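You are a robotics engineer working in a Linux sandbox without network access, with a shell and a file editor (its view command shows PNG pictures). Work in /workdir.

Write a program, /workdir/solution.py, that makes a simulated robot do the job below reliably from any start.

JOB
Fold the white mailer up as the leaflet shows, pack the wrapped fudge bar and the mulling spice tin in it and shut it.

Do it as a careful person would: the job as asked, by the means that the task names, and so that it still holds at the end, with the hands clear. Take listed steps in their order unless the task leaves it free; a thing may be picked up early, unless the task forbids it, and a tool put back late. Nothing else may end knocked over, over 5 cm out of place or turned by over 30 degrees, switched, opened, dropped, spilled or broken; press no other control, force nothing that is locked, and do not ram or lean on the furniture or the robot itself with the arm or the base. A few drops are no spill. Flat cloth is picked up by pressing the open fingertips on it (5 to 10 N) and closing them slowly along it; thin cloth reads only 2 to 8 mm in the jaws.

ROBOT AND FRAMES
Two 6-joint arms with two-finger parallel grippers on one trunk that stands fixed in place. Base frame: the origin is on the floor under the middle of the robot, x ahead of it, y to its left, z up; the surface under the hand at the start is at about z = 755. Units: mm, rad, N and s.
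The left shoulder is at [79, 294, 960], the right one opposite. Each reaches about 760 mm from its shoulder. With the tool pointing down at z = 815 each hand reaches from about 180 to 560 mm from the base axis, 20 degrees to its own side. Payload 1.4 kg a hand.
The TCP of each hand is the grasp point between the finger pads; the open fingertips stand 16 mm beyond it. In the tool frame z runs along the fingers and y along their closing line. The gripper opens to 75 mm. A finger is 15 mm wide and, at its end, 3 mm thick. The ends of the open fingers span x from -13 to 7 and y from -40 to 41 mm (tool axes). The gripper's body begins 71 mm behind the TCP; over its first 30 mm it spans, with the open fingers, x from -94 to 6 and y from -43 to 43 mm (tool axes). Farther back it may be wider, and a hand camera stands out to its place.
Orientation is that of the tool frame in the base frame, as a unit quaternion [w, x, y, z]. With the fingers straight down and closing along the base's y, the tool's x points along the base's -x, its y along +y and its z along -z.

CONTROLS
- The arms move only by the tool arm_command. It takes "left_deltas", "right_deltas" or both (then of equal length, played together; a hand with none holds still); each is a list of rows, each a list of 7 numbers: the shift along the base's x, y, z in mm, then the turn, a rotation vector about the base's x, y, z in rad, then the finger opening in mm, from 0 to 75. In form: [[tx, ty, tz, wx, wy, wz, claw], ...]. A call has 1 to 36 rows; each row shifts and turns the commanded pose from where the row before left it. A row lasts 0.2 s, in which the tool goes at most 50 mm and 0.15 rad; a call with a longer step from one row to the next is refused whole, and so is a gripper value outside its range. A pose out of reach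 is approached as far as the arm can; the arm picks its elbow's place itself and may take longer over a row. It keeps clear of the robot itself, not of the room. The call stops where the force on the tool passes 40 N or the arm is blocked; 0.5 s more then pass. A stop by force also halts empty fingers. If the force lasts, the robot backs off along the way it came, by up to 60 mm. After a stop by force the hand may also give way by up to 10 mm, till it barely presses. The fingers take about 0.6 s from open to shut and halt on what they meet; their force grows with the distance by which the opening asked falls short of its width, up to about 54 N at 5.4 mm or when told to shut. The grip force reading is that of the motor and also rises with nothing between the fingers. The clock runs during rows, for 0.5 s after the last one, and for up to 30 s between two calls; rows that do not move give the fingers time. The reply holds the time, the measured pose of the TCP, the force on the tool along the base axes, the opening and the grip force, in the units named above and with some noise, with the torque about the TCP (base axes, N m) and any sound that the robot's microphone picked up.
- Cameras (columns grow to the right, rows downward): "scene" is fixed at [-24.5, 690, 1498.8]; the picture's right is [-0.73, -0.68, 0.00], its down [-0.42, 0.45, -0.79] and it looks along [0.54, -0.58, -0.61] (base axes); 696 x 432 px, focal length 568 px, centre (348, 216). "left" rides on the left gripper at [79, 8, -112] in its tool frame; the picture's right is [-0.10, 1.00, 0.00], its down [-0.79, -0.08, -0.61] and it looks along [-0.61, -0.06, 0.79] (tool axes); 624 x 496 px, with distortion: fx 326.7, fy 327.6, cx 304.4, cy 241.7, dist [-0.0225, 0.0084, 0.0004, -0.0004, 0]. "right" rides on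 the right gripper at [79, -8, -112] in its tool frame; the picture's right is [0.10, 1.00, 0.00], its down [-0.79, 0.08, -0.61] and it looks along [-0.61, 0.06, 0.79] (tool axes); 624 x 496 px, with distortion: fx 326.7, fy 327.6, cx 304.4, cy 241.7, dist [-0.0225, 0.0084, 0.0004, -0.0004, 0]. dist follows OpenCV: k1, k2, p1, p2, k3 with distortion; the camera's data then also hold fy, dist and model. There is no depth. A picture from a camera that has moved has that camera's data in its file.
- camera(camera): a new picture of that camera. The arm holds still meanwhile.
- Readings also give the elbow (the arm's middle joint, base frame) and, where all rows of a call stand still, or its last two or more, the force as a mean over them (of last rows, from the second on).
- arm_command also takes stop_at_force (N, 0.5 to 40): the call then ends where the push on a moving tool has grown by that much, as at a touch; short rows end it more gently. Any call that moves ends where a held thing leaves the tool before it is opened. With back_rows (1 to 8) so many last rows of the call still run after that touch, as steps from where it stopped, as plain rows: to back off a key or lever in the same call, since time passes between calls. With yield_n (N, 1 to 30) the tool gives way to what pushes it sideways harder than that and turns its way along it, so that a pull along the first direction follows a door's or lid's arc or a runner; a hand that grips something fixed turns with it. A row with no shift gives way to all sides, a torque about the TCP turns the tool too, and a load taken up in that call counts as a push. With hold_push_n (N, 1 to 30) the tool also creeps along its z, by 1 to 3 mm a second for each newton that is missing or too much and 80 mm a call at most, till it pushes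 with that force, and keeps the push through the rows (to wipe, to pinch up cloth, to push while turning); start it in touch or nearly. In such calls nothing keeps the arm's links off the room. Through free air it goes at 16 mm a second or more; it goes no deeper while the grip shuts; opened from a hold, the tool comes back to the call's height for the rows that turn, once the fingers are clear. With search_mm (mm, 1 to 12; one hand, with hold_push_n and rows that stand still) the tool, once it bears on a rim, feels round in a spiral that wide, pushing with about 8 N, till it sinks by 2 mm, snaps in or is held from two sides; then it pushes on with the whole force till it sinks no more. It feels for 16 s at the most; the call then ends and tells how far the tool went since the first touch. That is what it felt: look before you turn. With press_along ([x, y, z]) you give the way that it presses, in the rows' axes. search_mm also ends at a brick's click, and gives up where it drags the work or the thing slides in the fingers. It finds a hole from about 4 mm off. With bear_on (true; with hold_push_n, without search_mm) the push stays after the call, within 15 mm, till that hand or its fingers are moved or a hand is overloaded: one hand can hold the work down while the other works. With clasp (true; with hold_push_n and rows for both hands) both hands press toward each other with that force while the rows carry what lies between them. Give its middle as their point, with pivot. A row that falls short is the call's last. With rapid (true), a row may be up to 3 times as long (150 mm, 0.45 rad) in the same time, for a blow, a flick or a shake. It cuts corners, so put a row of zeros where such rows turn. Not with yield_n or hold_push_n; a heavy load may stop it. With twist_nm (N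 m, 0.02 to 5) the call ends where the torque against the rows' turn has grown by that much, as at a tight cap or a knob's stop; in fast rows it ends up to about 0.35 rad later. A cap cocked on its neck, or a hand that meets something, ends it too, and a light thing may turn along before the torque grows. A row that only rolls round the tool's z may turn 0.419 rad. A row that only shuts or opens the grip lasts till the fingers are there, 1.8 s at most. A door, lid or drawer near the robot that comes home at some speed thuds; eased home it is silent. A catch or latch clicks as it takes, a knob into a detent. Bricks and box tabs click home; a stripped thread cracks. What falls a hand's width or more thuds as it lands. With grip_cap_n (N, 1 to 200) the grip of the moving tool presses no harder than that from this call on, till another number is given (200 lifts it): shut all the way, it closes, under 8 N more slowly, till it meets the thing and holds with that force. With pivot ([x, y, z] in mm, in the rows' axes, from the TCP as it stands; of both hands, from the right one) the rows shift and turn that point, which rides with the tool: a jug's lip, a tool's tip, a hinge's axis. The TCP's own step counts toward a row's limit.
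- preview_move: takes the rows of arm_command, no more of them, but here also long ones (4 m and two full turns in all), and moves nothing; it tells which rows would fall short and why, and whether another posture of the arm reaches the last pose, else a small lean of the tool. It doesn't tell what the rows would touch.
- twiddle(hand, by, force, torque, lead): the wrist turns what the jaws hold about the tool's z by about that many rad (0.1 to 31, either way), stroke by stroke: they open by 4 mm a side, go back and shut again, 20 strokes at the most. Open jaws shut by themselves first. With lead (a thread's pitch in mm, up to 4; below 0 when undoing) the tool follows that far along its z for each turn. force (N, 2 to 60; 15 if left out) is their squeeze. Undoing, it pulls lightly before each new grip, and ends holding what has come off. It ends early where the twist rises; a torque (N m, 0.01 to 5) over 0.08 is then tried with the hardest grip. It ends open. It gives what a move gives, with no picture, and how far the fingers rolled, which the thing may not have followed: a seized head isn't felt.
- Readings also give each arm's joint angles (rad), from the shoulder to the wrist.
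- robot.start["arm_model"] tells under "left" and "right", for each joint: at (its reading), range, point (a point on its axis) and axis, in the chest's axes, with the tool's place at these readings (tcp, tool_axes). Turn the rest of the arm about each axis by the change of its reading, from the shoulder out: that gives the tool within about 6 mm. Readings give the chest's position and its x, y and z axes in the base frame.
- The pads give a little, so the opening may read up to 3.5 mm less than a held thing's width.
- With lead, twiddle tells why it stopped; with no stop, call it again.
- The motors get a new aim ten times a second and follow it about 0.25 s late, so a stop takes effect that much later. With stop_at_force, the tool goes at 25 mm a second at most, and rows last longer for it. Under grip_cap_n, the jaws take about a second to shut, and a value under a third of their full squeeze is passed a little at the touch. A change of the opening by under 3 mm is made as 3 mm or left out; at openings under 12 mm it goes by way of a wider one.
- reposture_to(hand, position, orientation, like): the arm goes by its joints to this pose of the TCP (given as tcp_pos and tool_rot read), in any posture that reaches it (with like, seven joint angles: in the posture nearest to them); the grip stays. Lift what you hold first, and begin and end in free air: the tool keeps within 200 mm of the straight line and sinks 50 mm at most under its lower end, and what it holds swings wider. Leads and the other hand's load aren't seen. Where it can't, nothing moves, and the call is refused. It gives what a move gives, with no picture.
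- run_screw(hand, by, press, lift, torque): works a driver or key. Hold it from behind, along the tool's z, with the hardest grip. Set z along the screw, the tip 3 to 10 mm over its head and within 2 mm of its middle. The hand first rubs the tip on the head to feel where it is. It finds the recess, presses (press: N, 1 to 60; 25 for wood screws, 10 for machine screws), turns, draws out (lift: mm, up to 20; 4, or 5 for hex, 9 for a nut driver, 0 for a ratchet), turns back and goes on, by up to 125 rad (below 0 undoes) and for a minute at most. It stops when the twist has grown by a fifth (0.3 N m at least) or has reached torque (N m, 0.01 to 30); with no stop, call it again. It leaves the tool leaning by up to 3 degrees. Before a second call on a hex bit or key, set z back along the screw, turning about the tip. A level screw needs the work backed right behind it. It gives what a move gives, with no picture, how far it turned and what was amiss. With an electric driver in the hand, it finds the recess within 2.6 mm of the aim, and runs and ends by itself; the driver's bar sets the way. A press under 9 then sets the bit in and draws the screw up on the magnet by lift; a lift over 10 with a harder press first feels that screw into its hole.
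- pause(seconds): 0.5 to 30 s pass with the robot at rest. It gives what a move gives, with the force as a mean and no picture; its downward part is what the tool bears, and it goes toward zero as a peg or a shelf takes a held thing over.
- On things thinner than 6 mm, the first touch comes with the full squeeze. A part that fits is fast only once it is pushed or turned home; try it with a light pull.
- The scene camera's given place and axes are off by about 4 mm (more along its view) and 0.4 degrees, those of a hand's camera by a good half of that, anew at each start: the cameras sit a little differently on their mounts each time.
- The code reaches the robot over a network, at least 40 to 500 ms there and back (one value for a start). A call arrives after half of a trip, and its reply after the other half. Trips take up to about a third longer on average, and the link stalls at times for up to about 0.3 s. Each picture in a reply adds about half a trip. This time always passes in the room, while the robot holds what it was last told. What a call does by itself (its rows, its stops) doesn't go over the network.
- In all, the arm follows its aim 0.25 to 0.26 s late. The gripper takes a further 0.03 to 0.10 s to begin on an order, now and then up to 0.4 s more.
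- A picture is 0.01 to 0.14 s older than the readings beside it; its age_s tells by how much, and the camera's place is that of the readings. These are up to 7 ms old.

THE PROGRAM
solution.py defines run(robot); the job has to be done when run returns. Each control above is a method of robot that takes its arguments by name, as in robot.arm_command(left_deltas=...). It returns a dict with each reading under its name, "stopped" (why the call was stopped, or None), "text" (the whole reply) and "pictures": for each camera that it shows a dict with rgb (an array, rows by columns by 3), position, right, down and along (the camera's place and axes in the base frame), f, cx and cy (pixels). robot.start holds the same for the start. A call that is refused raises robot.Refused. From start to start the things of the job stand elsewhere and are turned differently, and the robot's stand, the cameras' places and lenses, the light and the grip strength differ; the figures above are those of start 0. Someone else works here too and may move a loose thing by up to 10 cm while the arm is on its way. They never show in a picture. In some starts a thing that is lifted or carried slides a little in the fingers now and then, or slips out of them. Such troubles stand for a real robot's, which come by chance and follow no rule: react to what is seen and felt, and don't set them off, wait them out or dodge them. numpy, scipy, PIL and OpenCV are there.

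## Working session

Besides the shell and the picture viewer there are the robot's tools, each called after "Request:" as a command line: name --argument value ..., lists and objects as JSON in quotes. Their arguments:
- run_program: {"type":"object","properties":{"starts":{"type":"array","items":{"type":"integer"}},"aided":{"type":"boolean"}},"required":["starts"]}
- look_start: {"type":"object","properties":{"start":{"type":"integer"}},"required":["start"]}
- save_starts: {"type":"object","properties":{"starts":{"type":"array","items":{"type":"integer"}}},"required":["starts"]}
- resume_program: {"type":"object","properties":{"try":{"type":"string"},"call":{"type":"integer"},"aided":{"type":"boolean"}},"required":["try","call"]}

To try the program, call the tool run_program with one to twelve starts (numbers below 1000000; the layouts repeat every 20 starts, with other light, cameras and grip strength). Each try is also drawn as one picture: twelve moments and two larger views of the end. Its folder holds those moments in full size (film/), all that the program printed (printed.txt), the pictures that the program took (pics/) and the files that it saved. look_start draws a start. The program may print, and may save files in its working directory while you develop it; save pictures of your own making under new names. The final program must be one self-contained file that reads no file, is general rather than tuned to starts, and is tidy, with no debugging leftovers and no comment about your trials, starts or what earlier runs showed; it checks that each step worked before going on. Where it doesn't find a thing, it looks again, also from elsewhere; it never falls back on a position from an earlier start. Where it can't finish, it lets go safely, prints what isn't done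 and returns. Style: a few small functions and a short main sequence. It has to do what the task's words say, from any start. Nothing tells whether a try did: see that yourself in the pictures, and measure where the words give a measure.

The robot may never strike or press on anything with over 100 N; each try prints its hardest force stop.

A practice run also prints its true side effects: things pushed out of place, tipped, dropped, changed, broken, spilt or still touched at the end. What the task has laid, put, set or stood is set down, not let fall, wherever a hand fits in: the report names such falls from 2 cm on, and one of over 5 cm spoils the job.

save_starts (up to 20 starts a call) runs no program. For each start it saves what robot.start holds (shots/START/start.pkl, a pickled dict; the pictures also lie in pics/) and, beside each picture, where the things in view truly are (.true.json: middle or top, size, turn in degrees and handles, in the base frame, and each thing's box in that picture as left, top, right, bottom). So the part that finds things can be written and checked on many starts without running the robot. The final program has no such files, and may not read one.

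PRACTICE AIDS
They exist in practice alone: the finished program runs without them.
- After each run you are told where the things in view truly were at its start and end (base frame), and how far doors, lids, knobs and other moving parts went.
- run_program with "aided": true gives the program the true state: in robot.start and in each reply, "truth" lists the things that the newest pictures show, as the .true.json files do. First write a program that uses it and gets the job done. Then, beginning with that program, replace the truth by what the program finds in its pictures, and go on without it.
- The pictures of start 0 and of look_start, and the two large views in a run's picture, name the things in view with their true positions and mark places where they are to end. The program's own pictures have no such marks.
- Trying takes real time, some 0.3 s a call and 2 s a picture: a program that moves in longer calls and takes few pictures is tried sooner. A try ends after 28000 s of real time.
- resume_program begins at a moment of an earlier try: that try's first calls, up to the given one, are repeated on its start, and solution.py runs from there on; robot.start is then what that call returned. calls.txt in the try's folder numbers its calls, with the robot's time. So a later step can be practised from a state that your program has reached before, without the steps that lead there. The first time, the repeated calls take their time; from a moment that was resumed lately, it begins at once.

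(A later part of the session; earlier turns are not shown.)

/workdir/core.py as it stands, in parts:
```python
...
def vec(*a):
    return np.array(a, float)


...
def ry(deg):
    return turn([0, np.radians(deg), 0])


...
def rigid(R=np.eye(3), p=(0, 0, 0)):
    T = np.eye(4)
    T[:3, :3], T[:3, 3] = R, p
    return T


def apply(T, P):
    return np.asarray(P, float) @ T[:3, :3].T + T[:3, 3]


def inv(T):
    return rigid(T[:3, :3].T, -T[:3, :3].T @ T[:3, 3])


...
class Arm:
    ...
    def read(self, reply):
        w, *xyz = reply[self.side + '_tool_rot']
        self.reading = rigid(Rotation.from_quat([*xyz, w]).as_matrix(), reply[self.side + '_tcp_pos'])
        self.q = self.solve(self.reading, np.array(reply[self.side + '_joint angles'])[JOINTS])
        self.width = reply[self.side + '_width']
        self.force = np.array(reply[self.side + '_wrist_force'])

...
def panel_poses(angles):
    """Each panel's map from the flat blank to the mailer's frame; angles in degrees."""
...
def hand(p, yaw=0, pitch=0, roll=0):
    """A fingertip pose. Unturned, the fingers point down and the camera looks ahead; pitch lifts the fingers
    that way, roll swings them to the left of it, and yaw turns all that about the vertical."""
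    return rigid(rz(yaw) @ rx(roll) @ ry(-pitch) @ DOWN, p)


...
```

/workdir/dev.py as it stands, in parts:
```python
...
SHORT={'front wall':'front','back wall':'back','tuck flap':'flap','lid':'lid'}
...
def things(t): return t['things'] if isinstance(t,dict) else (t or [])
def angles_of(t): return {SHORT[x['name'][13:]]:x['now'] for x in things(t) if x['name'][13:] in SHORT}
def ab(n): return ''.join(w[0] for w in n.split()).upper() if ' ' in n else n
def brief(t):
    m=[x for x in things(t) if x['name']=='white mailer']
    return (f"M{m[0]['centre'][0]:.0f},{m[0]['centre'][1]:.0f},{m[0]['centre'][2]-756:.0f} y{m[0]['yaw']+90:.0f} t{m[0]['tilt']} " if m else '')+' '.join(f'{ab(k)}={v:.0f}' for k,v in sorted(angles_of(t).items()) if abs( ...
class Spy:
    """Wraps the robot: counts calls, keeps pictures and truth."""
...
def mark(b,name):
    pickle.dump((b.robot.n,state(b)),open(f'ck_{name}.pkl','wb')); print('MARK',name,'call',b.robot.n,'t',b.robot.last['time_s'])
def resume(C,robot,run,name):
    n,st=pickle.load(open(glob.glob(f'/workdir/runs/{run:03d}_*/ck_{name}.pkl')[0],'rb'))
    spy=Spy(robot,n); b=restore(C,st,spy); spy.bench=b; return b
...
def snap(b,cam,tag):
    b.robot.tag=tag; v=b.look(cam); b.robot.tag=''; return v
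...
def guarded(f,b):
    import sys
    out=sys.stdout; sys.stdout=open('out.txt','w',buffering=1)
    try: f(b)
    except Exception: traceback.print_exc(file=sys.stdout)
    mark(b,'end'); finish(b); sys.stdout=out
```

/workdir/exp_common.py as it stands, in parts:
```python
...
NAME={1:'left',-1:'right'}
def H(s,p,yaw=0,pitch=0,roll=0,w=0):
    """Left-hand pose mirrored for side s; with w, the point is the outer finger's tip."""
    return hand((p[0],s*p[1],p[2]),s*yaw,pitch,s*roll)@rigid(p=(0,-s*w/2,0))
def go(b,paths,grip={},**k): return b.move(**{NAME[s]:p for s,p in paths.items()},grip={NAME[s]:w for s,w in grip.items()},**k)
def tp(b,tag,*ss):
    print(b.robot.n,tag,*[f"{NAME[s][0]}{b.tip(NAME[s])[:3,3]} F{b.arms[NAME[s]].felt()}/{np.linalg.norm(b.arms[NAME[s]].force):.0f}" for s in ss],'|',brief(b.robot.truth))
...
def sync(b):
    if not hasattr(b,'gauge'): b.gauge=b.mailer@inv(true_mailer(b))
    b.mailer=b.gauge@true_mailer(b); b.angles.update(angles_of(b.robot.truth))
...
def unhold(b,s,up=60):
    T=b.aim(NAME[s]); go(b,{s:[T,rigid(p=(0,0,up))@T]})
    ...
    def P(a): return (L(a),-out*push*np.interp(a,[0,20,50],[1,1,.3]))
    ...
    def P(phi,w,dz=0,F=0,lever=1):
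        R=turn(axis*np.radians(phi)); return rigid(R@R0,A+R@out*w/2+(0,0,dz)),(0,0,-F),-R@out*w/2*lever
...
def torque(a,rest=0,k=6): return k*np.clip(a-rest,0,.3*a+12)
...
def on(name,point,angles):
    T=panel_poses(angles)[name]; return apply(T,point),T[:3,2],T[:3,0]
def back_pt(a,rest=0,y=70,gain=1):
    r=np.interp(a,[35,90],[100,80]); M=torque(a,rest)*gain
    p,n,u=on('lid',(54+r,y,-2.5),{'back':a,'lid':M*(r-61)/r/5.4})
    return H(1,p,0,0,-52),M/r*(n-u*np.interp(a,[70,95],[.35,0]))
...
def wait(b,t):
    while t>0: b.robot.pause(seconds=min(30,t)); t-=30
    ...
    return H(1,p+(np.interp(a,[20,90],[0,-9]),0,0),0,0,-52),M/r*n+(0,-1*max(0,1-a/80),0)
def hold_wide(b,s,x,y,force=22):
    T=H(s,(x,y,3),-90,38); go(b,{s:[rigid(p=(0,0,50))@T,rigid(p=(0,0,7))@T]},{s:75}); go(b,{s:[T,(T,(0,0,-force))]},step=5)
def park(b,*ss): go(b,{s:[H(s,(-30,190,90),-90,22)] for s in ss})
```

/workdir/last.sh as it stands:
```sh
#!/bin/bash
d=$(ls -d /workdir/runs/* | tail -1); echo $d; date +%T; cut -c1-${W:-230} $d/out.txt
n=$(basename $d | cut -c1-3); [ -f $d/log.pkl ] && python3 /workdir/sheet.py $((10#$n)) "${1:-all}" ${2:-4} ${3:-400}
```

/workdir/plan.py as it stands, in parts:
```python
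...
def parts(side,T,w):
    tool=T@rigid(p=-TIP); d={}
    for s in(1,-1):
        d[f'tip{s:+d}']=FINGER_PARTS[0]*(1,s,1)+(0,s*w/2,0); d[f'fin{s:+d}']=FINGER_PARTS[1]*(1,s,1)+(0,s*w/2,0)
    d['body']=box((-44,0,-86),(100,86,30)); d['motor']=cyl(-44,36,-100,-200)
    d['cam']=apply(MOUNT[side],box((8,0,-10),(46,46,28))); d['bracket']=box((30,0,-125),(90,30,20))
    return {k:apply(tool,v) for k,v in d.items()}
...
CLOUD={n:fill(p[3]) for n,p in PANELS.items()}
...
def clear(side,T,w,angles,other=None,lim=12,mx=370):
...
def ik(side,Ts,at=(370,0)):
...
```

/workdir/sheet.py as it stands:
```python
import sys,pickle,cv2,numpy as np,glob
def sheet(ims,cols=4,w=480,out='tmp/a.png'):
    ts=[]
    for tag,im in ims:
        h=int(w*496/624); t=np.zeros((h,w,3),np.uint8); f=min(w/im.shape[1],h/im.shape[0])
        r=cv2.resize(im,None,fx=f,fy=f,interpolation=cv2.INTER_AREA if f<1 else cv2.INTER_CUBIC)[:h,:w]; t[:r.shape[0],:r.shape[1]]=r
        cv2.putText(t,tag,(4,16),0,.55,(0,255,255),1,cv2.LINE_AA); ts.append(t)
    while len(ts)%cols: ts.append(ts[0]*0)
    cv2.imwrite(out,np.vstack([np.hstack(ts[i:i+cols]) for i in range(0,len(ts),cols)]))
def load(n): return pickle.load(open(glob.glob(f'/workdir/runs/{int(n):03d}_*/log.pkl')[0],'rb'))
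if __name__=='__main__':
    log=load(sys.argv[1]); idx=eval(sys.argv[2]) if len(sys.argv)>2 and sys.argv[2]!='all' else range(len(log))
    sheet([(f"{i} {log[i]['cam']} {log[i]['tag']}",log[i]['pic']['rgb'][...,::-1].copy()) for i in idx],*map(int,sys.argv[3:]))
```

```bash
cd /workdir; ./last.sh "[-3,-2,-1]" 3 480
```

```text
/workdir/runs/037_start1
20:49:47
69 dragged l[ 86.  135.3   5.5] F[ 1.8 -0.6 -6. ]/5 r[  87.9 -207.1    2.8] F[-0.3 -0.1 -2. ]/3 | M397,3,0 y0 t0 LW=25
75 fix [-1.8  3.  -4.1] [ 0.3  0.  -0.1] 149 [0.3 0.3 0.5]
80 down w74.8 0.1 l[-85.1  49.7   3.1] F[ 0.5 -0.  -5.7]/8 | M398,2,1 y-1 t0 back=34
81 closed w66.8 0.1 l[-86.5  50.7   1.9] F[ 1.3 -0.1 -5.7]/6 | M398,2,1 y-1 t0 back=34
83 pressed w59.5 11.7 l[-88.8  50.   -0.1] F[  0.1   0.2 -18.6]/19 | M396,2,1 y-1 t0 back=34
84 20 w58.8 8.1 l[-84.5  51.2  12. ] F[ -2.   -0.1 -16.4]/17 | M396,2,0 y-1 t0 back=34 front=23
85 38 w57.9 3.1 l[-78.2  51.9  19.7] F[ -1.   -0.6 -16.2]/17 | M396,2,0 y-1 t0 back=34 front=41
88 off l[-86.7  49.2  62.2] F[0.2 0.  0.3]/2 | M396,2,0 y-1 t0 back=34 front=19
MARK peeled call 88 t 152.3
93 front 45 [-99.9 -55.   32.3] l[-101.6  -54.    29.3] F[2.1 0.4 1.2]/5 | M396,2,2 y-1 t0 back=34 front=33 RI=1 RO=-2
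94 front 70 [-77.6 -55.   47.2] l[-90.1 -52.5  41.7] F[ 4.3 -0.2 -0. ]/7 | M396,2,1 y-1 t0 back=34 front=50 RI=1 RO=-1
95 front 100 [-48.8 -55.   51.3] l[-45.2 -53.   53.2] F[ 3.5 -0.5 -1.4]/7 | M397,2,1 y-1 t0 back=34 front=98 RI=1 RT=-1
96 front 120 [-32.  -55.   46.6] l[-28.4 -52.7  47.7] F[ 3.1 -0.3 -2.4]/6 | M397,2,1 y-1 t0 back=34 front=118 RI=1 RT=-1
97 front 135 [-21.1 -55.   39.3] l[-17.2 -52.6  39.3] F[ 2.7 -0.2 -3.1]/6 | M397,2,0 y-1 t0 back=34 front=135 RI=1 RT=-1
98 hard l[-15.9 -52.2  32.8] F[  4.   -1.2 -14.6]/16 | M397,2,0 y-1 t0 back=34 front=140 LFE=-6 RFE=-6 RI=1 RT=-1
99 dwelt l[-15.9 -52.2  32.8] F[  4.   -1.2 -14.6]/16 | M397,2,0 y-1 t0 back=34 front=148 LFE=-28 RFE=-28 RI=1 RT=-1
100 off l[-82.2 -54.  107.2] F[-0.1  0.4  0.8]/2 | M397,2,1 y-1 t0 back=34 front=88 LFE=-12 RFE=-12 RI=1 RT=-1
MARK front call 101 t 189.2
Traceback (most recent call last):
  File "/workdir/dev.py", line 54, in guarded
    try: f(b)
         ~^^^
  File "solution.py", line 19, in main
    go(b,{1:[H(1,(-50,150,120),-90,22),H(1,(60,220,110),-45,15,-25),back_pt(r-12,r,180)[0],back_pt(r-12,r,76)[0]]})
    ~~^^^^^^^^^^^^^^^^^^^^^^^^^^^^^^^^^^^^^^^^^^^^^^^^^^^^^^^^^^^^^^^^^^^^^^^^^^^^^^^^^^^^^^^^^^^^^^^^^^^^^^^^^^^^^
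  File "/workdir/exp_common.py", line 28, in go
    def go(b,paths,grip={},**k): return b.move(**{NAME[s]:p for s,p in paths.items()},grip={NAME[s]:w for s,w in grip.items()},**k)
                                        ~~~~~~^^^^^^^^^^^^^^^^^^^^^^^^^^^^^^^^^^^^^^^^^^^^^^^^^^^^^^^^^^^^^^^^^^^^^^^^^^^^^^^^^^^^^
  File "/workdir/core.py", line 425, in move
    rows[side] += [arm.row(blend(A, B, f), a + f * (b - a), width) for f in np.arange(1, n + 1) / n]
                   ~~~~~~~^^^^^^^^^^^^^^^^^^^^^^^^^^^^^^^^^^^^^^^^
  File "/workdir/core.py", line 148, in row
    self.wanted = self.joints_for(pose, self.wanted)
                  ~~~~~~~~~~~~~~~^^^^^^^^^^^^^^^^^^^
  File "/workdir/core.py", line 143, in joints_for
    return self.solve(rigid(p=-self.shift) @ pose @ rigid(p=-TIP), q + self.offsets) - self.offsets
           ~~~~~~~~~~^^^^^^^^^^^^^^^^^^^^^^^^^^^^^^^^^^^^^^^^^^^^^^^^^^^^^^^^^^^^^^^
  File "/workdir/core.py", line 133, in solve
    raise Stuck(f'the {self.side} hand cannot reach {goal[:3, 3].round()}')
core.Stuck: the left hand cannot reach [541. 206. 814.]
MARK end call 103 t 193.6Traceback (most recent call last):
  File "/workdir/sheet.py", line 13, in <module>
    sheet([(f"{i} {log[i]['cam']} {log[i]['tag']}",log[i]['pic']['rgb'][...,::-1].copy()) for i in idx],*map(int,sys.argv[3:]))
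                   ~~~^^^
IndexError: list index out of range
```

View /workdir/tmp/a.png

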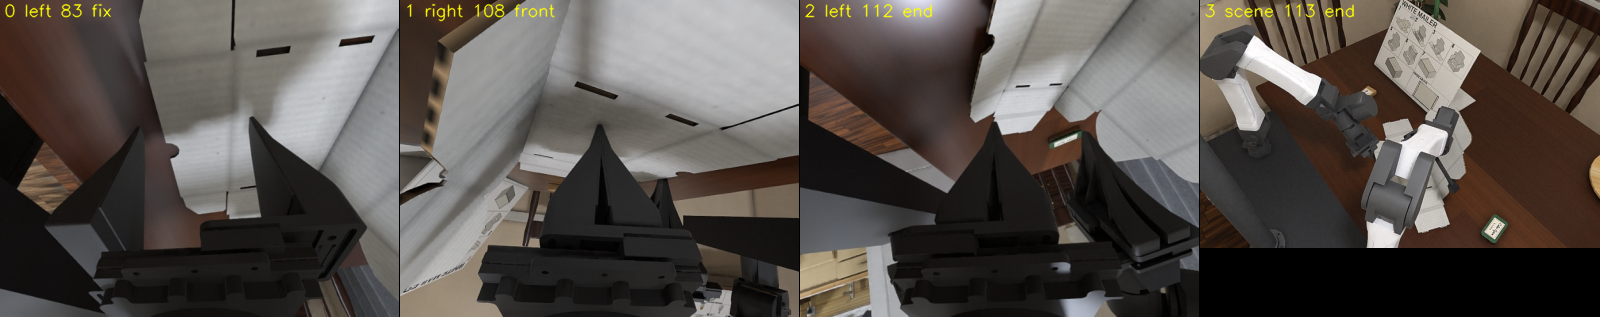

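```bash
cd /workdir; sed -i 's/r=np.interp(a,\[35,90\],\[100,80\])/r=np.interp(a,[30,90],[88,80])/' exp_common.py
cat >> exp_common.py <<'E'
def ear_pt(b,s,end,a,rest=0,gap=0,dz=0,gain=1):
    e={'front':-1,'back':1}[end]; name=f'{NAME[s]} {end} ear'; d=40
    p,n,u=on(name,(e*(54+36),s*(85.3+d),-2-gap),{**b.angles,name:a})
    lean=np.interp(a,[0,70,120],[-e*20*-1 if 0 else 0,0,0])
    tilt=np.interp(a,[0,60,110],[12 if e<0 else -20,0 if e<0 else -5,0 if e<0 else 18])
    R=ry(-tilt)@H(s,(0,0,0),-90,np.interp(a,[0,100,160],[38,30,15]))[:3,:3]
    return rigid(R,p+(0,0,dz)),n*gain*torque(a,rest,1.6)/d
E
python3 - <<'E'
import sys; sys.path.insert(0,'/workdir')
from exp_common import *
from plan import *
for y in(180,76):
    T=back_pt(20,34,y)[0]; print(T[:3,3],clear('left',T,0,{'left wing':26,'front':88,'back':34}),ik('left',[T],(397,2)))
class B: angles={'left wing':26,'front':88,'back':85}
for s in(1,-1):
  for end in('front','back'):
    for a in(-12,0,30,60,90,120,150):
        T=ear_pt(B,s,end,a)[0]; print(s,end,a,T[:3,3],clear(NAME[s],T,0,{**B.angles,f'{NAME[s]} {end} ear':a},mx=397,lim=6),*[x for x in ik(NAME[s],[T],(397,2)) if 'I' in x])
E
```

```text
[138.1 180.   27.8]  ['q[-3 80 32 71 38 -4]']
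[138.1  76.   27.8] tip-1/lid:11 fin-1/left wing:-6 ['q[ 9 74 45 50 39 14]']
1 front -12 [-67.  123.7  37.1] tip+1/left front ear:-2
1 front 0 [-58.8 125.3  37.4] tip+1/left front ear:0
1 front 30 [-38.3 121.7  38.1] tip+1/left front ear:-2
1 front 60 [-22.4 108.3  38.6] tip+1/left front ear:-3
1 front 90 [-15.3  88.8  38.9] tip+1/left front ear:-3
1 front 120 [-18.9  68.3  38.7] tip+1/left front ear:-2
1 front 150 [-32.2  52.4  38.3] tip-1/left front ear:-3
1 back -12 [ 68.8 123.7  36.3] tip-1/left back ear:-1
1 back 0 [ 60.6 125.3  37.1] tip-1/left back ear:0
1 back 30 [ 40.2 121.7  38.8] tip-1/left back ear:-1 fin-1/left wing:-10
1 back 60 [ 24.4 108.3  40.2] body/lid:-5 body/flap:-2 tip+1/left back ear:-3 body/left wing:-14
1 back 90 [17.3 88.8 40.8] tip+1/left back ear:-3 body/left wing:-7
1 back 120 [20.9 68.3 40.5] tip+1/left back ear:-2
1 back 150 [34.2 52.4 39.4] tip+1/left back ear:-1
-1 front -12 [ -67.  -123.7   37.1] tip-1/right front ear:-2
-1 front 0 [ -58.8 -125.3   37.4] tip-1/right front ear:0
-1 front 30 [ -38.3 -121.7   38.1] tip-1/right front ear:-2
-1 front 60 [ -22.4 -108.3   38.6] tip-1/right front ear:-3
-1 front 90 [-15.3 -88.8  38.9] tip-1/right front ear:-3
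-1 front 120 [-18.9 -68.3  38.7] tip-1/right front ear:-3
-1 front 150 [-32.2 -52.4  38.3] tip+1/right front ear:-3
-1 back -12 [  68.8 -123.7   36.3] tip+1/right back ear:-1 body/right wing:2
-1 back 0 [  60.6 -125.3   37.1] tip+1/right back ear:1 body/right wing:1
-1 back 30 [  40.2 -121.7   38.8] tip+1/right back ear:-1 fin-1/right wing:-10
-1 back 60 [  24.4 -108.3   40.2] body/lid:-5 body/flap:-2 tip-1/right back ear:-3 body/right wing:-12
-1 back 90 [ 17.3 -88.8  40.8] tip-1/right back ear:-3
-1 back 120 [ 20.9 -68.3  40.5] tip-1/right back ear:-2
-1 back 150 [ 34.2 -52.4  39.4] tip-1/right back ear:-1
```

```bash
cd /workdir; cat > tmp/ears.py <<'E'
import sys; sys.path.insert(0,'/workdir')
from exp_common import *
from plan import *
import itertools
HULL={k:ConvexHull(v).equations for k,v in parts('left',np.eye(4),0).items()}; VERT=parts('left',np.eye(4),0)
def score(T,cl,own):
    Ti=inv(T); P=apply(Ti,cl); Q=apply(Ti,own); best=(99,'')
    for k,eq in HULL.items():
        d=(P@eq[:,:3].T+eq[:,3]).max(1).min()-1.5
        o=(Q@eq[:,:3].T+eq[:,3]).max(1).min()-1.5; o=(o+2.5)*5 if k[:3]=='tip' else o*2
        z=apply(T,VERT[k])[:,2].min()-3
        best=min(best,(d,k),(o,k+' own'),(z,k+' table'))
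    return best
for end,other in(('back',-12),('front',90),('back',90),('front',-10)):
  e={'front':-1,'back':1}[end]; name=f'left {end} ear'; oth=f"left {'front' if e>0 else 'back'} ear"
  for a in(-10,30,60,90,120,155):
    A={'left wing':26 if a>20 else 0,'front':88,'back':88,name:a,oth:other}; pp_=panel_poses(A)
    cl=np.vstack([apply(pp_[n],CLOUD[n][::2]) for n in('front','back','lid','flap','left wing',oth)]); own=apply(pp_[name],CLOUD[name])
    if a>20: cl=np.vstack([cl,apply(panel_poses({**A,'left wing':0})['left wing'],CLOUD['left wing'][::2])])
    p=on(name,(e*(54+28),85.3+42,-3.5),A)[0]
    res=sorted([(round(min(s[0],14)-.03*(abs(y+90)+abs(pi-35)+abs(r)),1),round(s[0]),y,pi,r,s[1]) for y,pi,r in itertools.product(range(-130,-29,20),range(0,61,12),range(-30,31,15)) for s in[score(hand(p,y,pi,r),cl,own)]],reverse=True)
    print(end,other,a,p,*[x[1:] for x in res[:3]])
E
time python3 tmp/ears.py
```

```text
back -12 -10 [ 67.2 125.8  29.1] (14, -90, 36, -30, 'body') (14, -90, 48, -30, 'cam table') (15, -110, 36, -30, 'body')
back -12 30 [ 38.3 124.2  30.1] (12, -50, 48, -30, 'fin-1') (7, -70, 48, -30, 'fin-1') (7, -30, 36, -30, 'body')
back -12 60 [ 21.1 110.6  30.7] (10, -30, 48, -30, 'fin-1') (9, -130, 48, 30, 'body') (6, -50, 48, -30, 'fin-1')
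back -12 90 [13.  90.3 30.9] (10, -30, 48, 0, 'body') (7, -110, 48, 30, 'body') (5, -90, 48, 30, 'tip-1 own')
back -12 120 [16.1 68.6 30.8] (15, -130, 12, 30, 'cam') (11, -110, 24, 30, 'body') (9, -90, 48, 30, 'body')
back -12 155 [32.7 49.3 30.3] (13, -90, 0, 30, 'tip-1 own') (12, -90, 24, 30, 'tip-1') (12, -90, 12, 30, 'tip-1')
front 90 -10 [-67.2 125.8  29.1] (14, -90, 36, 15, 'tip+1 own') (16, -90, 24, 15, 'tip+1 own') (22, -90, 36, 30, 'tip+1 own')
front 90 30 [-38.3 124.2  30.1] (17, -90, 36, 15, 'tip-1 own') (23, -90, 48, 15, 'tip-1 own') (23, -90, 36, 30, 'tip-1 own')
front 90 60 [-21.1 110.6  30.7] (14, -110, 36, 15, 'tip+1 own') (18, -90, 48, 30, 'tip-1 own') (19, -110, 48, 15, 'tip-1 own')
front 90 90 [-13.   90.3  30.9] (10, -70, 48, 0, 'tip-1 own') (10, -30, 48, -15, 'tip+1') (9, -110, 48, 30, 'tip-1')
front 90 120 [-16.1  68.6  30.8] (12, -70, 48, 0, 'tip-1 own') (6, -90, 48, 0, 'body') (6, -30, 48, -30, 'fin-1')
front 90 155 [-32.7  49.3  30.3] (7, -90, 48, 0, 'fin-1') (6, -90, 36, 0, 'fin-1 own') (7, -90, 24, -15, 'body')
back 90 -10 [ 67.2 125.8  29.1] (14, -90, 36, -30, 'body') (14, -90, 48, -30, 'cam table') (15, -110, 36, -30, 'body')
back 90 30 [ 38.3 124.2  30.1] (12, -50, 48, -30, 'fin-1') (7, -70, 48, -30, 'fin-1') (7, -30, 36, -30, 'body')
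back 90 60 [ 21.1 110.6  30.7] (10, -30, 48, -30, 'fin-1') (9, -130, 48, 30, 'body') (6, -50, 48, -30, 'fin-1')
back 90 90 [13.  90.3 30.9] (7, -30, 48, 0, 'tip-1') (5, -110, 48, 30, 'tip+1') (3, -90, 48, 30, 'tip-1')
back 90 120 [16.1 68.6 30.8] (7, -130, 12, 30, 'tip-1') (7, -130, 0, 30, 'fin-1') (5, -110, 24, 30, 'fin-1')
back 90 155 [32.7 49.3 30.3] (13, -90, 0, 30, 'tip-1 own') (12, -90, 12, 30, 'tip-1') (11, -110, 12, 30, 'tip-1')
front -10 -10 [-67.2 125.8  29.1] (14, -90, 36, 15, 'tip+1 own') (16, -90, 24, 15, 'tip+1 own') (22, -90, 36, 30, 'tip+1 own')
front -10 30 [-38.3 124.2  30.1] (17, -90, 36, 15, 'tip-1 own') (23, -90, 48, 15, 'tip-1 own') (23, -90, 36, 30, 'tip-1 own')
front -10 60 [-21.1 110.6  30.7] (14, -110, 36, 15, 'tip+1 own') (18, -90, 48, 30, 'tip-1 own') (19, -110, 48, 15, 'tip-1 own')
front -10 90 [-13.   90.3  30.9] (13, -110, 48, 30, 'tip-1 own') (17, -30, 48, -15, 'fin-1') (16, -30, 48, -30, 'cam table')
front -10 120 [-16.1  68.6  30.8] (12, -70, 48, 0, 'tip-1 own') (6, -90, 48, 0, 'body') (6, -30, 48, -30, 'fin-1')
front -10 155 [-32.7  49.3  30.3] (7, -90, 48, 0, 'fin-1') (6, -90, 36, 0, 'fin-1 own') (7, -90, 24, -15, 'body')
real	0m8.836s
user	0m7.616s
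sys	0m1.358s
```

```bash
cd /workdir; cat > tmp/ears.py <<'E'
import sys; sys.path.insert(0,'/workdir')
from exp_common import *
from plan import *
from scipy.optimize import minimize
VERT=parts('left',np.eye(4),0); HULL={k:np.unique(ConvexHull(v).equations.round(3),axis=0) for k,v in VERT.items()}
def score(T,cl,own):
    Ti=inv(T); P=apply(Ti,cl); Q=apply(Ti,own); out=[]
    for k,eq in HULL.items():
        out+=[((P@eq[:,:3].T+eq[:,3]).max(1).min()-1.5,k),(apply(T,VERT[k])[:,2].min()-3,k+' table')]
        if len(own): o=(Q@eq[:,:3].T+eq[:,3]).max(1).min()-1.5; out.append(((o+2.5)*6 if k[:3]=='tip' else o*3,k+' own'))
    return out
end,other=sys.argv[1],float(sys.argv[2]); e={'front':-1,'back':1}[end]; name=f'left {end} ear'; oth=f"left {'front' if e>0 else 'back'} ear"
S=[]
for a in(-10,15,40,60,80,100,125,155):
    A={'left wing':20,'front':88,'back':88,name:a,oth:other}; pp_=panel_poses(A)
    cl=np.vstack([apply(pp_[n],CLOUD[n][::3]) for n in('front','back','lid','flap','left wing',oth)]+[apply(panel_poses({**A,'left wing':0})['left wing'],CLOUD['left wing'][::3])])
    S.append((a,on(name,(e*(54+30),85.3+42,-3.5),A)[0],cl[cl[:,1]>0],apply(pp_[name],CLOUD[name][::2]) if a>50 else np.zeros((0,3))))
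def ori(x,a): return [np.interp(a,[-10,70,155],x[i::3]) for i in range(3)]
def cost(x): return sum(np.exp(-np.array([d for d,_ in score(hand(p,*ori(x,a)),cl,own)])/5).sum() for a,p,cl,own in S)+2e-5*(np.diff(x.reshape(3,3),axis=0)**2).sum()
for x0 in eval(sys.argv[3]):
    r=minimize(cost,np.array(x0,float),method='Powell',options=dict(xtol=.05,ftol=.01,maxfev=700)); x=r.x.round()
    print(end,round(r.fun,2),x,[(a,'%.0f %s'%min(score(hand(p,*ori(x,a)),cl,own))) for a,p,cl,own in S])
    print([q for q in ik('left',[hand(p,*ori(x,a)) for a,p,_,_ in S],(400,5))][::3])
E
(timeout 500 python3 tmp/ears.py back -12 "[[-40,45,-30,-35,48,-20,-50,30,10],[-90,55,-10,-100,52,20,-90,24,30]]" > tmp/e1 & timeout 500 python3 tmp/ears.py front 90 "[[-90,40,15,-90,45,5,-90,40,0]]" > tmp/e2; wait; cat tmp/e1 tmp/e2)
```

```text
back 1.5 [-29.  18. -64.   4.  48. -28. -48.  51.  12.] [(-10, '25 body table'), (15, '27 tip+1 table'), (40, '20 body'), (60, '13 tip-1 own'), (80, '22 cam table'), (100, '18 fin+1'), (125, '9 body'), (155, '8 body')]
['q[  2  72  56  67  26 -25]', 'q[ 20  24 146 -42  82  37]', 'q[ 33  24 137 -31  91   4]']
back 2.45 [ -70.   55.  -16. -101.   57.   29.  -91.   29.   33.] [(-10, '8 cam table'), (15, '9 fin-1'), (40, '11 fin+1'), (60, '9 tip-1 own'), (80, '16 tip+1 own'), (100, '12 body'), (125, '11 body'), (155, '12 tip-1')]
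['q[  6  40 105  13  36 -45]', 'q[ 10  29 130  -6  34 -86]', 'q[ 28  24 138 -25  66 -68]']
front 1.22 [-95.  40.  14. -84.  55.  14. -94.  53.  -1.] [(-10, '26 tip+1 table'), (15, '27 tip+1 table'), (40, '25 tip+1'), (60, '22 tip+1 own'), (80, '14 tip-1'), (100, '12 tip+1'), (125, '15 tip+1'), (155, '11 fin-1')]
['q[ 20  11 146  -1  55 -72]', 'q[ 15  20 143 -17  45 -63]', 'q[ 20  27 128  -2  42 -60]']
```

```bash
cd /workdir; python3 - <<'E'
s=open('/workdir/exp_common.py').read()
i=s.index('def ear_pt('); j=s.index('def hold_wide') if s.index('def hold_wide')>i else len(s)
s=s[:i]+'''def ear_pt(b,s,end,a,rest=0,gap=0,dz=0,gain=1):
    e={'front':-1,'back':1}[end]; name=f'{NAME[s]} {end} ear'; d=42
    p,n,u=on(name,(e*(54+32),s*(85.3+d),-2.5-gap),{**b.angles,name:a})
    pitch,roll=(np.interp(a,[-10,70,155],t) for t in {'front':((42,55,52),(14,14,0)),'back':((53,55,30),(-14,29,33))}[end])
    return rigid(H(s,(0,0,0),-90,pitch,roll)[:3,:3],p+(0,0,dz)),n*gain*min(65,25+(a-rest))*(a>rest)/d
def overview(b,s,tag='over'):
    go(b,{s:[H(s,(-30,150,120),-90,5)]},{s:75}); snap(b,NAME[s],tag); sync(b); tp(b,tag)
def fold_ear(b,s,end,top=158):
    name=f'{NAME[s]} {end} ear'; r=b.angles.get(name,0)
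    T=ear_pt(b,s,end,r,r,gap=12)[0]
    go(b,{s:[H(s,(-20,215,85),-90,40),rigid(p=(0,s*45,10))@T,T]},{s:0})
    go(b,{s:[ear_pt(b,s,end,a,r) for a in np.linspace(r,90,8)]},step=8); tp(b,'ear 90',s)
    go(b,{s:[ear_pt(b,s,end,a,r) for a in np.linspace(100,top,5)]},step=8); wait(b,6); tp(b,f'ear top {ear_pt(b,s,end,top)[0][:3,3]}',s)
    go(b,{s:[ear_pt(b,s,end,a,99,gain=.5) for a in(140,120,100,80)]+[rigid(p=(0,s*60,30))@ear_pt(b,s,end,75)[0]]},step=12); tp(b,'ear off',s)
'''+s[j:]
open('/workdir/exp_common.py','w').write(s)
E
cat > solution.py <<'E'
import sys; sys.path.insert(0,'/workdir')
from exp_common import *
def main(b):
    s=1; r=b.angles['back']
    hold_wide(b,-1,5,192)
    E=lambda y: H(1,(122,y,22),0,0,-52)
    go(b,{1:[H(1,(-50,150,120),-90,22),H(1,(60,200,100),-45,15,-25),E(172),E(78)]})
    go(b,{s:[back_pt(x,r,gain=.75) for x in np.linspace(r-3,132,12)]},step=12); tp(b,'top',s)
    T,f=back_pt(152,r); go(b,{1:[(T,vec(-3,0,-12))]}); tp(b,'hard',1); wait(b,10); tp(b,'dwelt',1)
    go(b,{s:[back_pt(x,85,gain=.7) for x in(135,120,110,100,85)]+[back_pt(68,85)[0]]},step=10); tp(b,'off',s)
    go(b,{s:[back_pt(68,85,190)[0],H(1,(40,230,110),-45,15,-25)]}); overview(b,1); mark(b,'walls')
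    for s in(1,-1):
        if s<0: unhold(b,-1); hold_wide(b,1,0,165)
        for end in('back','front'): fold_ear(b,s,end)
        overview(b,s); park(b,s)
    unhold(b,1); snap(b,'scene','end'); overview(b,1)
def run(robot): guarded(main,resume(C,robot,37,'front'))
E
```

```text
(no output)
```

Request:
resume_program --try "037_start1" --call 101 --aided true

```text
start 1: the program ran to its end; ended at 329 s after 43 calls; force stops 0; side effects: none; picture: runs/038_start1/film.png
truly, at the start (base frame, mm): white mailer middle [325.0, 80.0, 756.0], turned -90.0 degrees; wrapped fudge bar middle [493.0, 380.0, 764.0], turned 13.0 degrees; white mailer inside top [329.0, 80.0, 758.0], turned -90.0 degrees; mulling spice tin middle [490.0, -304.0, 764.0], turned -168.0 degrees; white mailer left inner wall middle [325.0, 266.0, 756.0], turned to 0.0 degrees (shut 90.0, open 0.0); white mailer left wall top middle [325.0, 233.0, 756.0], turned to 0.0 degrees (shut 90.0, open 0.0); white mailer right inner wall middle [325.0, -106.0, 756.0], turned to 0.0 degrees (shut 90.0, open 0.0); white mailer left front ear middle [242.0, 189.0, 756.0], turned to -0.0 degrees (shut 90.0, open 0.0); white mailer left outer wall middle [325.0, 199.0, 756.0], turned to -0.0 degrees (shut 90.0, open 0.0); white mailer right wall top middle [325.0, -73.0, 756.0], turned to 0.0 degrees (shut 90.0, open 0.0); white mailer left back ear middle [408.0, 189.0, 756.0], turned to 0.0 degrees (shut 90.0, open 0.0); white mailer right outer wall middle [325.0, -39.0, 756.0], turned to -0.0 degrees (shut 90.0, open 0.0)
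truly, at the end (base frame, mm): white mailer middle [439.0, 29.0, 757.0], turned -79.0 degrees; wrapped fudge bar middle [493.0, 380.0, 764.0], turned 13.0 degrees; white mailer inside top [443.0, 29.0, 758.0], turned -79.0 degrees; mulling spice tin middle [487.0, -286.0, 764.0], turned -168.0 degrees; white mailer left lid wing middle [465.0, 115.0, 872.0], turned to 80.7 degrees (shut 90.0, open 0.0); white mailer right inner wall middle [473.0, -154.0, 757.0], turned to 1.1 degrees (shut 90.0, open 0.0); white mailer right front ear middle [405.0, -88.0, 786.0], turned to 1.2 degrees (shut 90.0, open 0.0); white mailer right wall top middle [467.0, -122.0, 757.0], turned to 0.6 degrees (shut 90.0, open 0.0); white mailer left front ear middle [367.0, 126.0, 786.0], turned to 4.3 degrees (shut 90.0, open 0.0); white mailer right lid wing middle [515.0, -58.0, 870.0], turned to 13.2 degrees (shut 90.0, open 0.0); white mailer right outer wall middle [461.0, -88.0, 756.0], turned to -0.0 degrees (shut 90.0, open 0.0); white mailer right back ear middle [515.0, -68.0, 786.0], turned to 0.5 degrees (shut 90.0, open 0.0); white mailer left wall top middle [411.0, 179.0, 756.0], turned to 0.0 degrees (shut 90.0, open 0.0); white mailer left outer wall middle [417.0, 145.0, 756.0], turned to -0.0 degrees (shut 90.0, open 0.0); white mailer left back ear middle [478.0, 146.0, 785.0], turned to -7.7 degrees (shut 90.0, open 0.0); white mailer left inner wall middle [405.0, 211.0, 757.0], turned to 0.1 degrees (shut 90.0, open 0.0)
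truly, parts that move: white mailer left inner wall turns from 90 (shut) to 0 (open) degrees: 0 at the start, -0.1 to 1.2 on the way, 0.1 at the end; white mailer left wall top turns from 90 (shut) to 0 (open) degrees: 0 at the start, -1.1 to 1.3 on the way, 0 at the end; white mailer right inner wall turns from 90 (shut) to 0 (open) degrees: 0 at the start, 0 to 1.4 on the way, 1.1 at the end; white mailer left front ear turns from 90 (shut) to 0 (open) degrees: -0 at the start, -27.5 to 16.9 on the way, 4.3 at the end; white mailer left outer wall turns from 90 (shut) to 0 (open) degrees: -0 at the start, -0.4 to 11.1 on the way, -0 at the end; white mailer right wall top turns from 90 (shut) to 0 (open) degrees: 0 at the start, -1 to 3.1 on the way, 0.6 at the end; white mailer left back ear turns from 90 (shut) to 0 (open) degrees: 0 at the start, -22.2 to 0.2 on the way, -7.7 at the end; white mailer right outer wall turns from 90 (shut) to 0 (open) degrees: -0 at the start, -5.1 to 4.5 on the way, -0 at the end
```

```bash
cd /workdir; rm -f tmp/a.png; ./last.sh all 3 480
```

```text
/workdir/runs/038_start1
21:00:24
105 top l[32.5 73.3 75.9] F[-6.2 -1.6 -6.6]/9 | M385,2,14 y2 t6 back=95 LFE=-12 LW=18 lid=-14 RBE=-3 RFE=-12 RO=3 RT=3
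106 hard l[-2.2 76.2 29. ] F[ -4.8  -0.2 -10. ]/13 | M384,3,0 y2 t0 back=140 LBE=-6 LFE=-12 LW=23 lid=-3 RBE=-6 RFE=-12
107 dwelt l[-2.2 76.2 29. ] F[ -4.8  -0.2 -10. ]/13 | M384,3,0 y2 t0 back=146 LBE=-22 LFE=-12 LW=23 lid=-3 RBE=-22
108 off l[88.4 69.4 78.4] F[-0.1  0.1 -0.1]/5 | M384,3,1 y2 t0 back=85 flap=-1 LBE=-9 LW=23 lid=-3 RBE=-9 RFE=-12
111 over | M384,3,1 y2 t0 LBE=-9 LFE=-12 LW=23 RBE=-9 RFE=-12
MARK walls call 111 t 228.0
113 ear 90 l[58.3 83.2 63.1] F[ 2.6 -2.1 -3.3]/2 | M384,3,6 y2 t4 back=105 LBE=-9 LFE=-12 LW=77 lid=-1 RBE=-9 RFE=-12 RO=4
115 ear top [69.5 47.9 35.6] l[120.8  96.1  68.5] F[-3.4 -8.1 -4.5]/14 | M387,2,10 y2 t5 back=75 LBE=-9 LW=138 lid=-7 RBE=-8 RFE=-12 RI=1 RO=4
116 ear off l[ 58.  159.6  82.2] F[-0.8  0.2  0.5]/1 | M387,3,1 y2 t0 LBE=-5 LFE=-12 LW=81 RBE=-9 RFE=-12 RI=1
118 ear 90 l[-31.3  92.8  27. ] F[ 2.7 -2.9 -0.8]/4 | M397,4,1 y-1 t0 front=107 LBE=-5 LFE=7 LI=1 LT=1 LW=81 RBE=-9 RFE=-12 RI=1
120 ear top [-35.8  47.9  34.2] l[-46.3  46.9  33.7] F[ 0.  -0.5 -0.9]/1 | M397,4,1 y-1 t0 back=84 front=97 LBE=-5 LFE=5 LT=1 LW=81 RBE=-9 RFE=-12 RI=1
121 ear off l[-15.8 159.3  65.5] F[0.1 0.  0. ]/2 | M399,4,1 y-1 t0 LBE=-5 LFE=5 LI=1 LT=1 LW=81 RBE=-9 RFE=-12 RI=1
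123 over | M399,4,1 y-1 t0 LBE=-5 LFE=5 LI=1 LT=1 LW=81 RBE=-9 RFE=-12 RI=1
129 ear 90 r[ 62.9 -95.4  60.8] F[ 3.9  5.  -5.4]/8 | M399,4,2 y-1 t1 back=116 LBE=-5 LFE=5 LI=1 LO=1 LT=-1 LW=81 RBE=-9 RW=2
131 ear top [ 69.5 -47.9  35.6] r[102.4 -83.3  66.3] F[  8.6   5.9 -11.7]/28 | M447,39,17 y13 t11 back=124 LBE=-14 LFE=17 LO=11 LW=81 RBE=8 RFE=-12 RO=-4 RW=28
132 ear off r[  60.7 -160.6   82.8] F[-0.4  0.1  0.5]/2 | M439,34,1 y10 t0 back=86 LBE=-8 LFE=4 LI=1 LT=-1 LW=81 RFE=-12 RI=1 RT=1 RW=13
134 ear 90 r[ 16.3 -97.6  47.6] F[-1.3  5.7 -3.5]/7 | M439,34,1 y10 t0 front=95 LBE=-8 LFE=4 LI=1 LT=-1 LW=81 RFE=12 RI=1 RT=1 RW=13
136 ear top [-35.8 -47.9  34.2] r[-44.1 -46.6  32.9] F[ 0.1  0.6 -0.4]/1 | M439,34,1 y10 t0 front=88 LBE=-8 LFE=4 LI=1 LT=-1 LW=81 RFE=1 RI=1 RT=1 RW=13
137 ear off r[ -11.9 -160.7   65.3] F[-0.1  0.2  0.2]/2 | M439,34,1 y10 t0 front=88 LBE=-8 LFE=4 LI=1 LT=-1 LW=81 RFE=1 RI=1 RT=1 RW=13
139 over | M439,34,1 y10 t0 front=88 LBE=-8 LFE=4 LI=1 LT=-1 LW=81 RFE=1 RI=1 RT=1 RW=13
144 over | M439,29,1 y11 t0 LBE=-8 LFE=4 LW=81 RFE=1 RI=1 RT=1 RW=13
MARK end call 144 t 328.5
```

View /workdir/tmp/a.png

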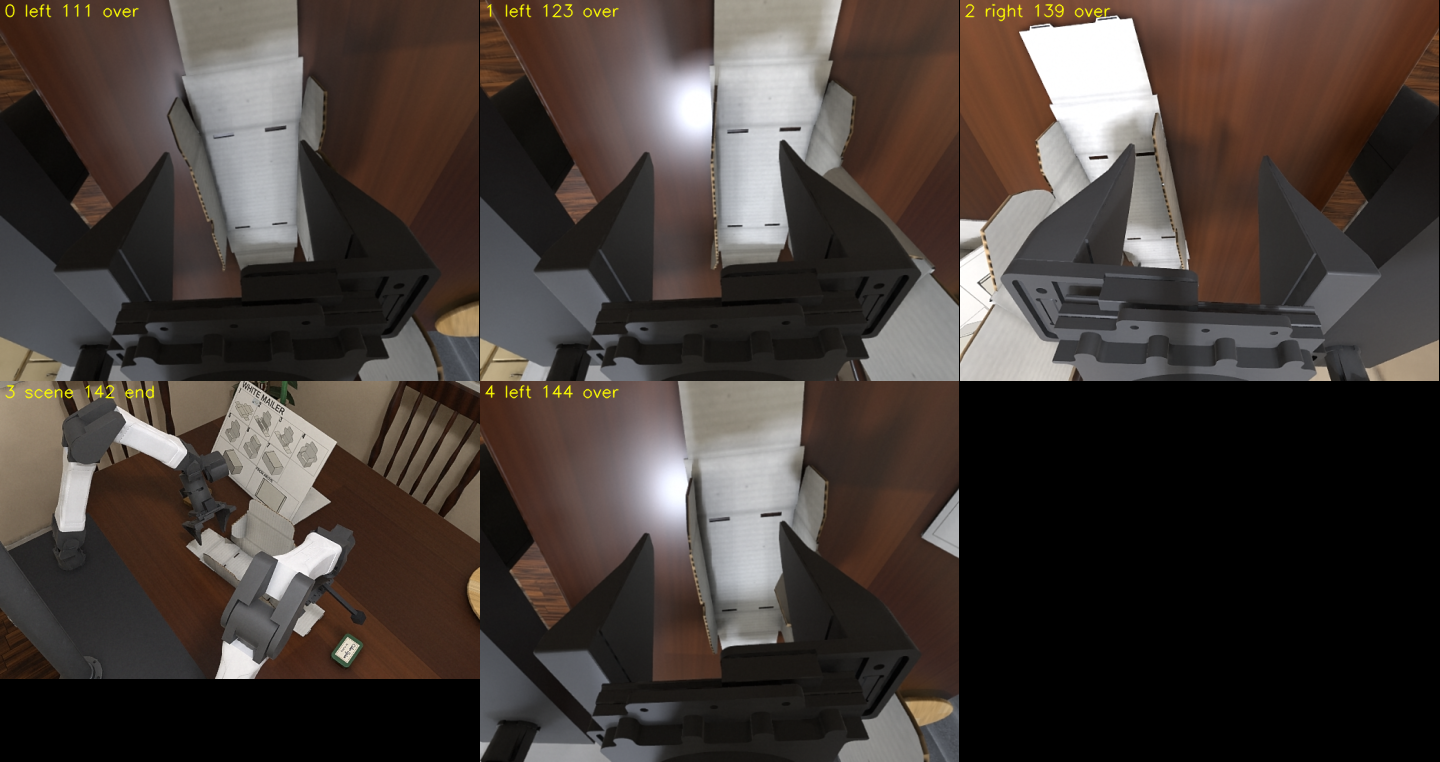

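```bash
cd /workdir; sed -i 's/(e\*(54+30),85.3+42,-3.5)/(e*(54+15),85.3+43,-3.5)/; s/oth=f"left/oth=f"left/' tmp/ears.py
sed -i "s/(apply(T,VERT\[k\])\[:,2\].min()-3,k+' table')/(apply(T,VERT[k])[:,2].min()-3+10*(k[:3]=='tip'),k+' table')/" tmp/ears.py
(timeout 500 python3 tmp/ears.py back -12 "[[-40,30,-35,-30,40,-20,-60,25,25]]" > tmp/e1 & timeout 500 python3 tmp/ears.py back -12 "[[-80,42,-20,-95,45,29,-90,24,33]]" > tmp/e2; wait; cat tmp/e1 tmp/e2)
python3 - <<'E'
s=open('/workdir/dev.py').read()
s=s.replace("def angles_of(t): return {SHORT[x['name'][13:]]:x['now'] for x in things(t) if x['name'][13:] in SHORT}",
"""def angles_of(t):
    T={SHORT[x['name'][13:]]:x for x in things(t) if x['name'][13:] in SHORT}; A={k:x['now'] for k,x in T.items()}
    for end,e in(('front',-1),('back',1)):
        for k,x in T.items():
            if end+' ear' in k and end not in A: v=np.array(x['axis'])*(1 if 'left' in k else -1)*e; A[end]=float(np.degrees(np.arctan2(v[2],e*np.sign(v[0])*np.hypot(*v[:2]))))
    return A""")
open('/workdir/dev.py','w').write(s)
import sys; sys.path.insert(0,'/workdir')
from dev import *; from sheet import load
for e in load(38): print(brief(e['truth']))
E
```

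```text
back 3.58 [-31.  18. -54.   2.  49. -23. -55.  43.  16.] [(-10, '22 tip+1 table'), (15, '22 tip+1 table'), (40, '14 body'), (60, '11 cam table'), (80, '11 cam table'), (100, '5 body'), (125, '6 body'), (155, '5 body')]
['q[  4  66  63  58  34 -22]', 'q[ 22  26 145 -42  86  33]', 'q[ 33  26 133 -25  91  -3]']
back 1.7 [-129.   33.   46. -121.   51.   35.  -99.   29.   31.] [(-10, '19 body'), (15, '22 tip-1 table'), (40, '22 tip-1 table'), (60, '10 tip-1 own'), (80, '15 body'), (100, '11 body'), (125, '7 body'), (155, '9 body')]
['q[   7   36  123   -1   39 -126] LIMIT J6 -8', 'q[   8   37  119   18   32 -128] LIMIT J6 -10', 'q[ 26  27 135 -20  58 -81]']
M384,3,1 y2 t0 back=85 front=88 LBE=-9 LFE=-12 LW=23 RBE=-9 RFE=-12
M399,4,1 y-1 t0 back=84 front=88 LBE=-5 LFE=5 LI=1 LT=1 LW=81 RBE=-9 RFE=-12 RI=1
M439,34,1 y10 t0 back=86 front=88 LBE=-8 LFE=4 LI=1 LT=-1 LW=81 RFE=1 RI=1 RT=1 RW=13
M439,29,1 y11 t0 back=85 front=88 LBE=-8 LFE=4 LW=81 RFE=1 RI=1 RT=1 RW=13
M439,29,1 y11 t0 back=85 front=88 LBE=-8 LFE=4 LW=81 RFE=1 RI=1 RT=1 RW=13
```

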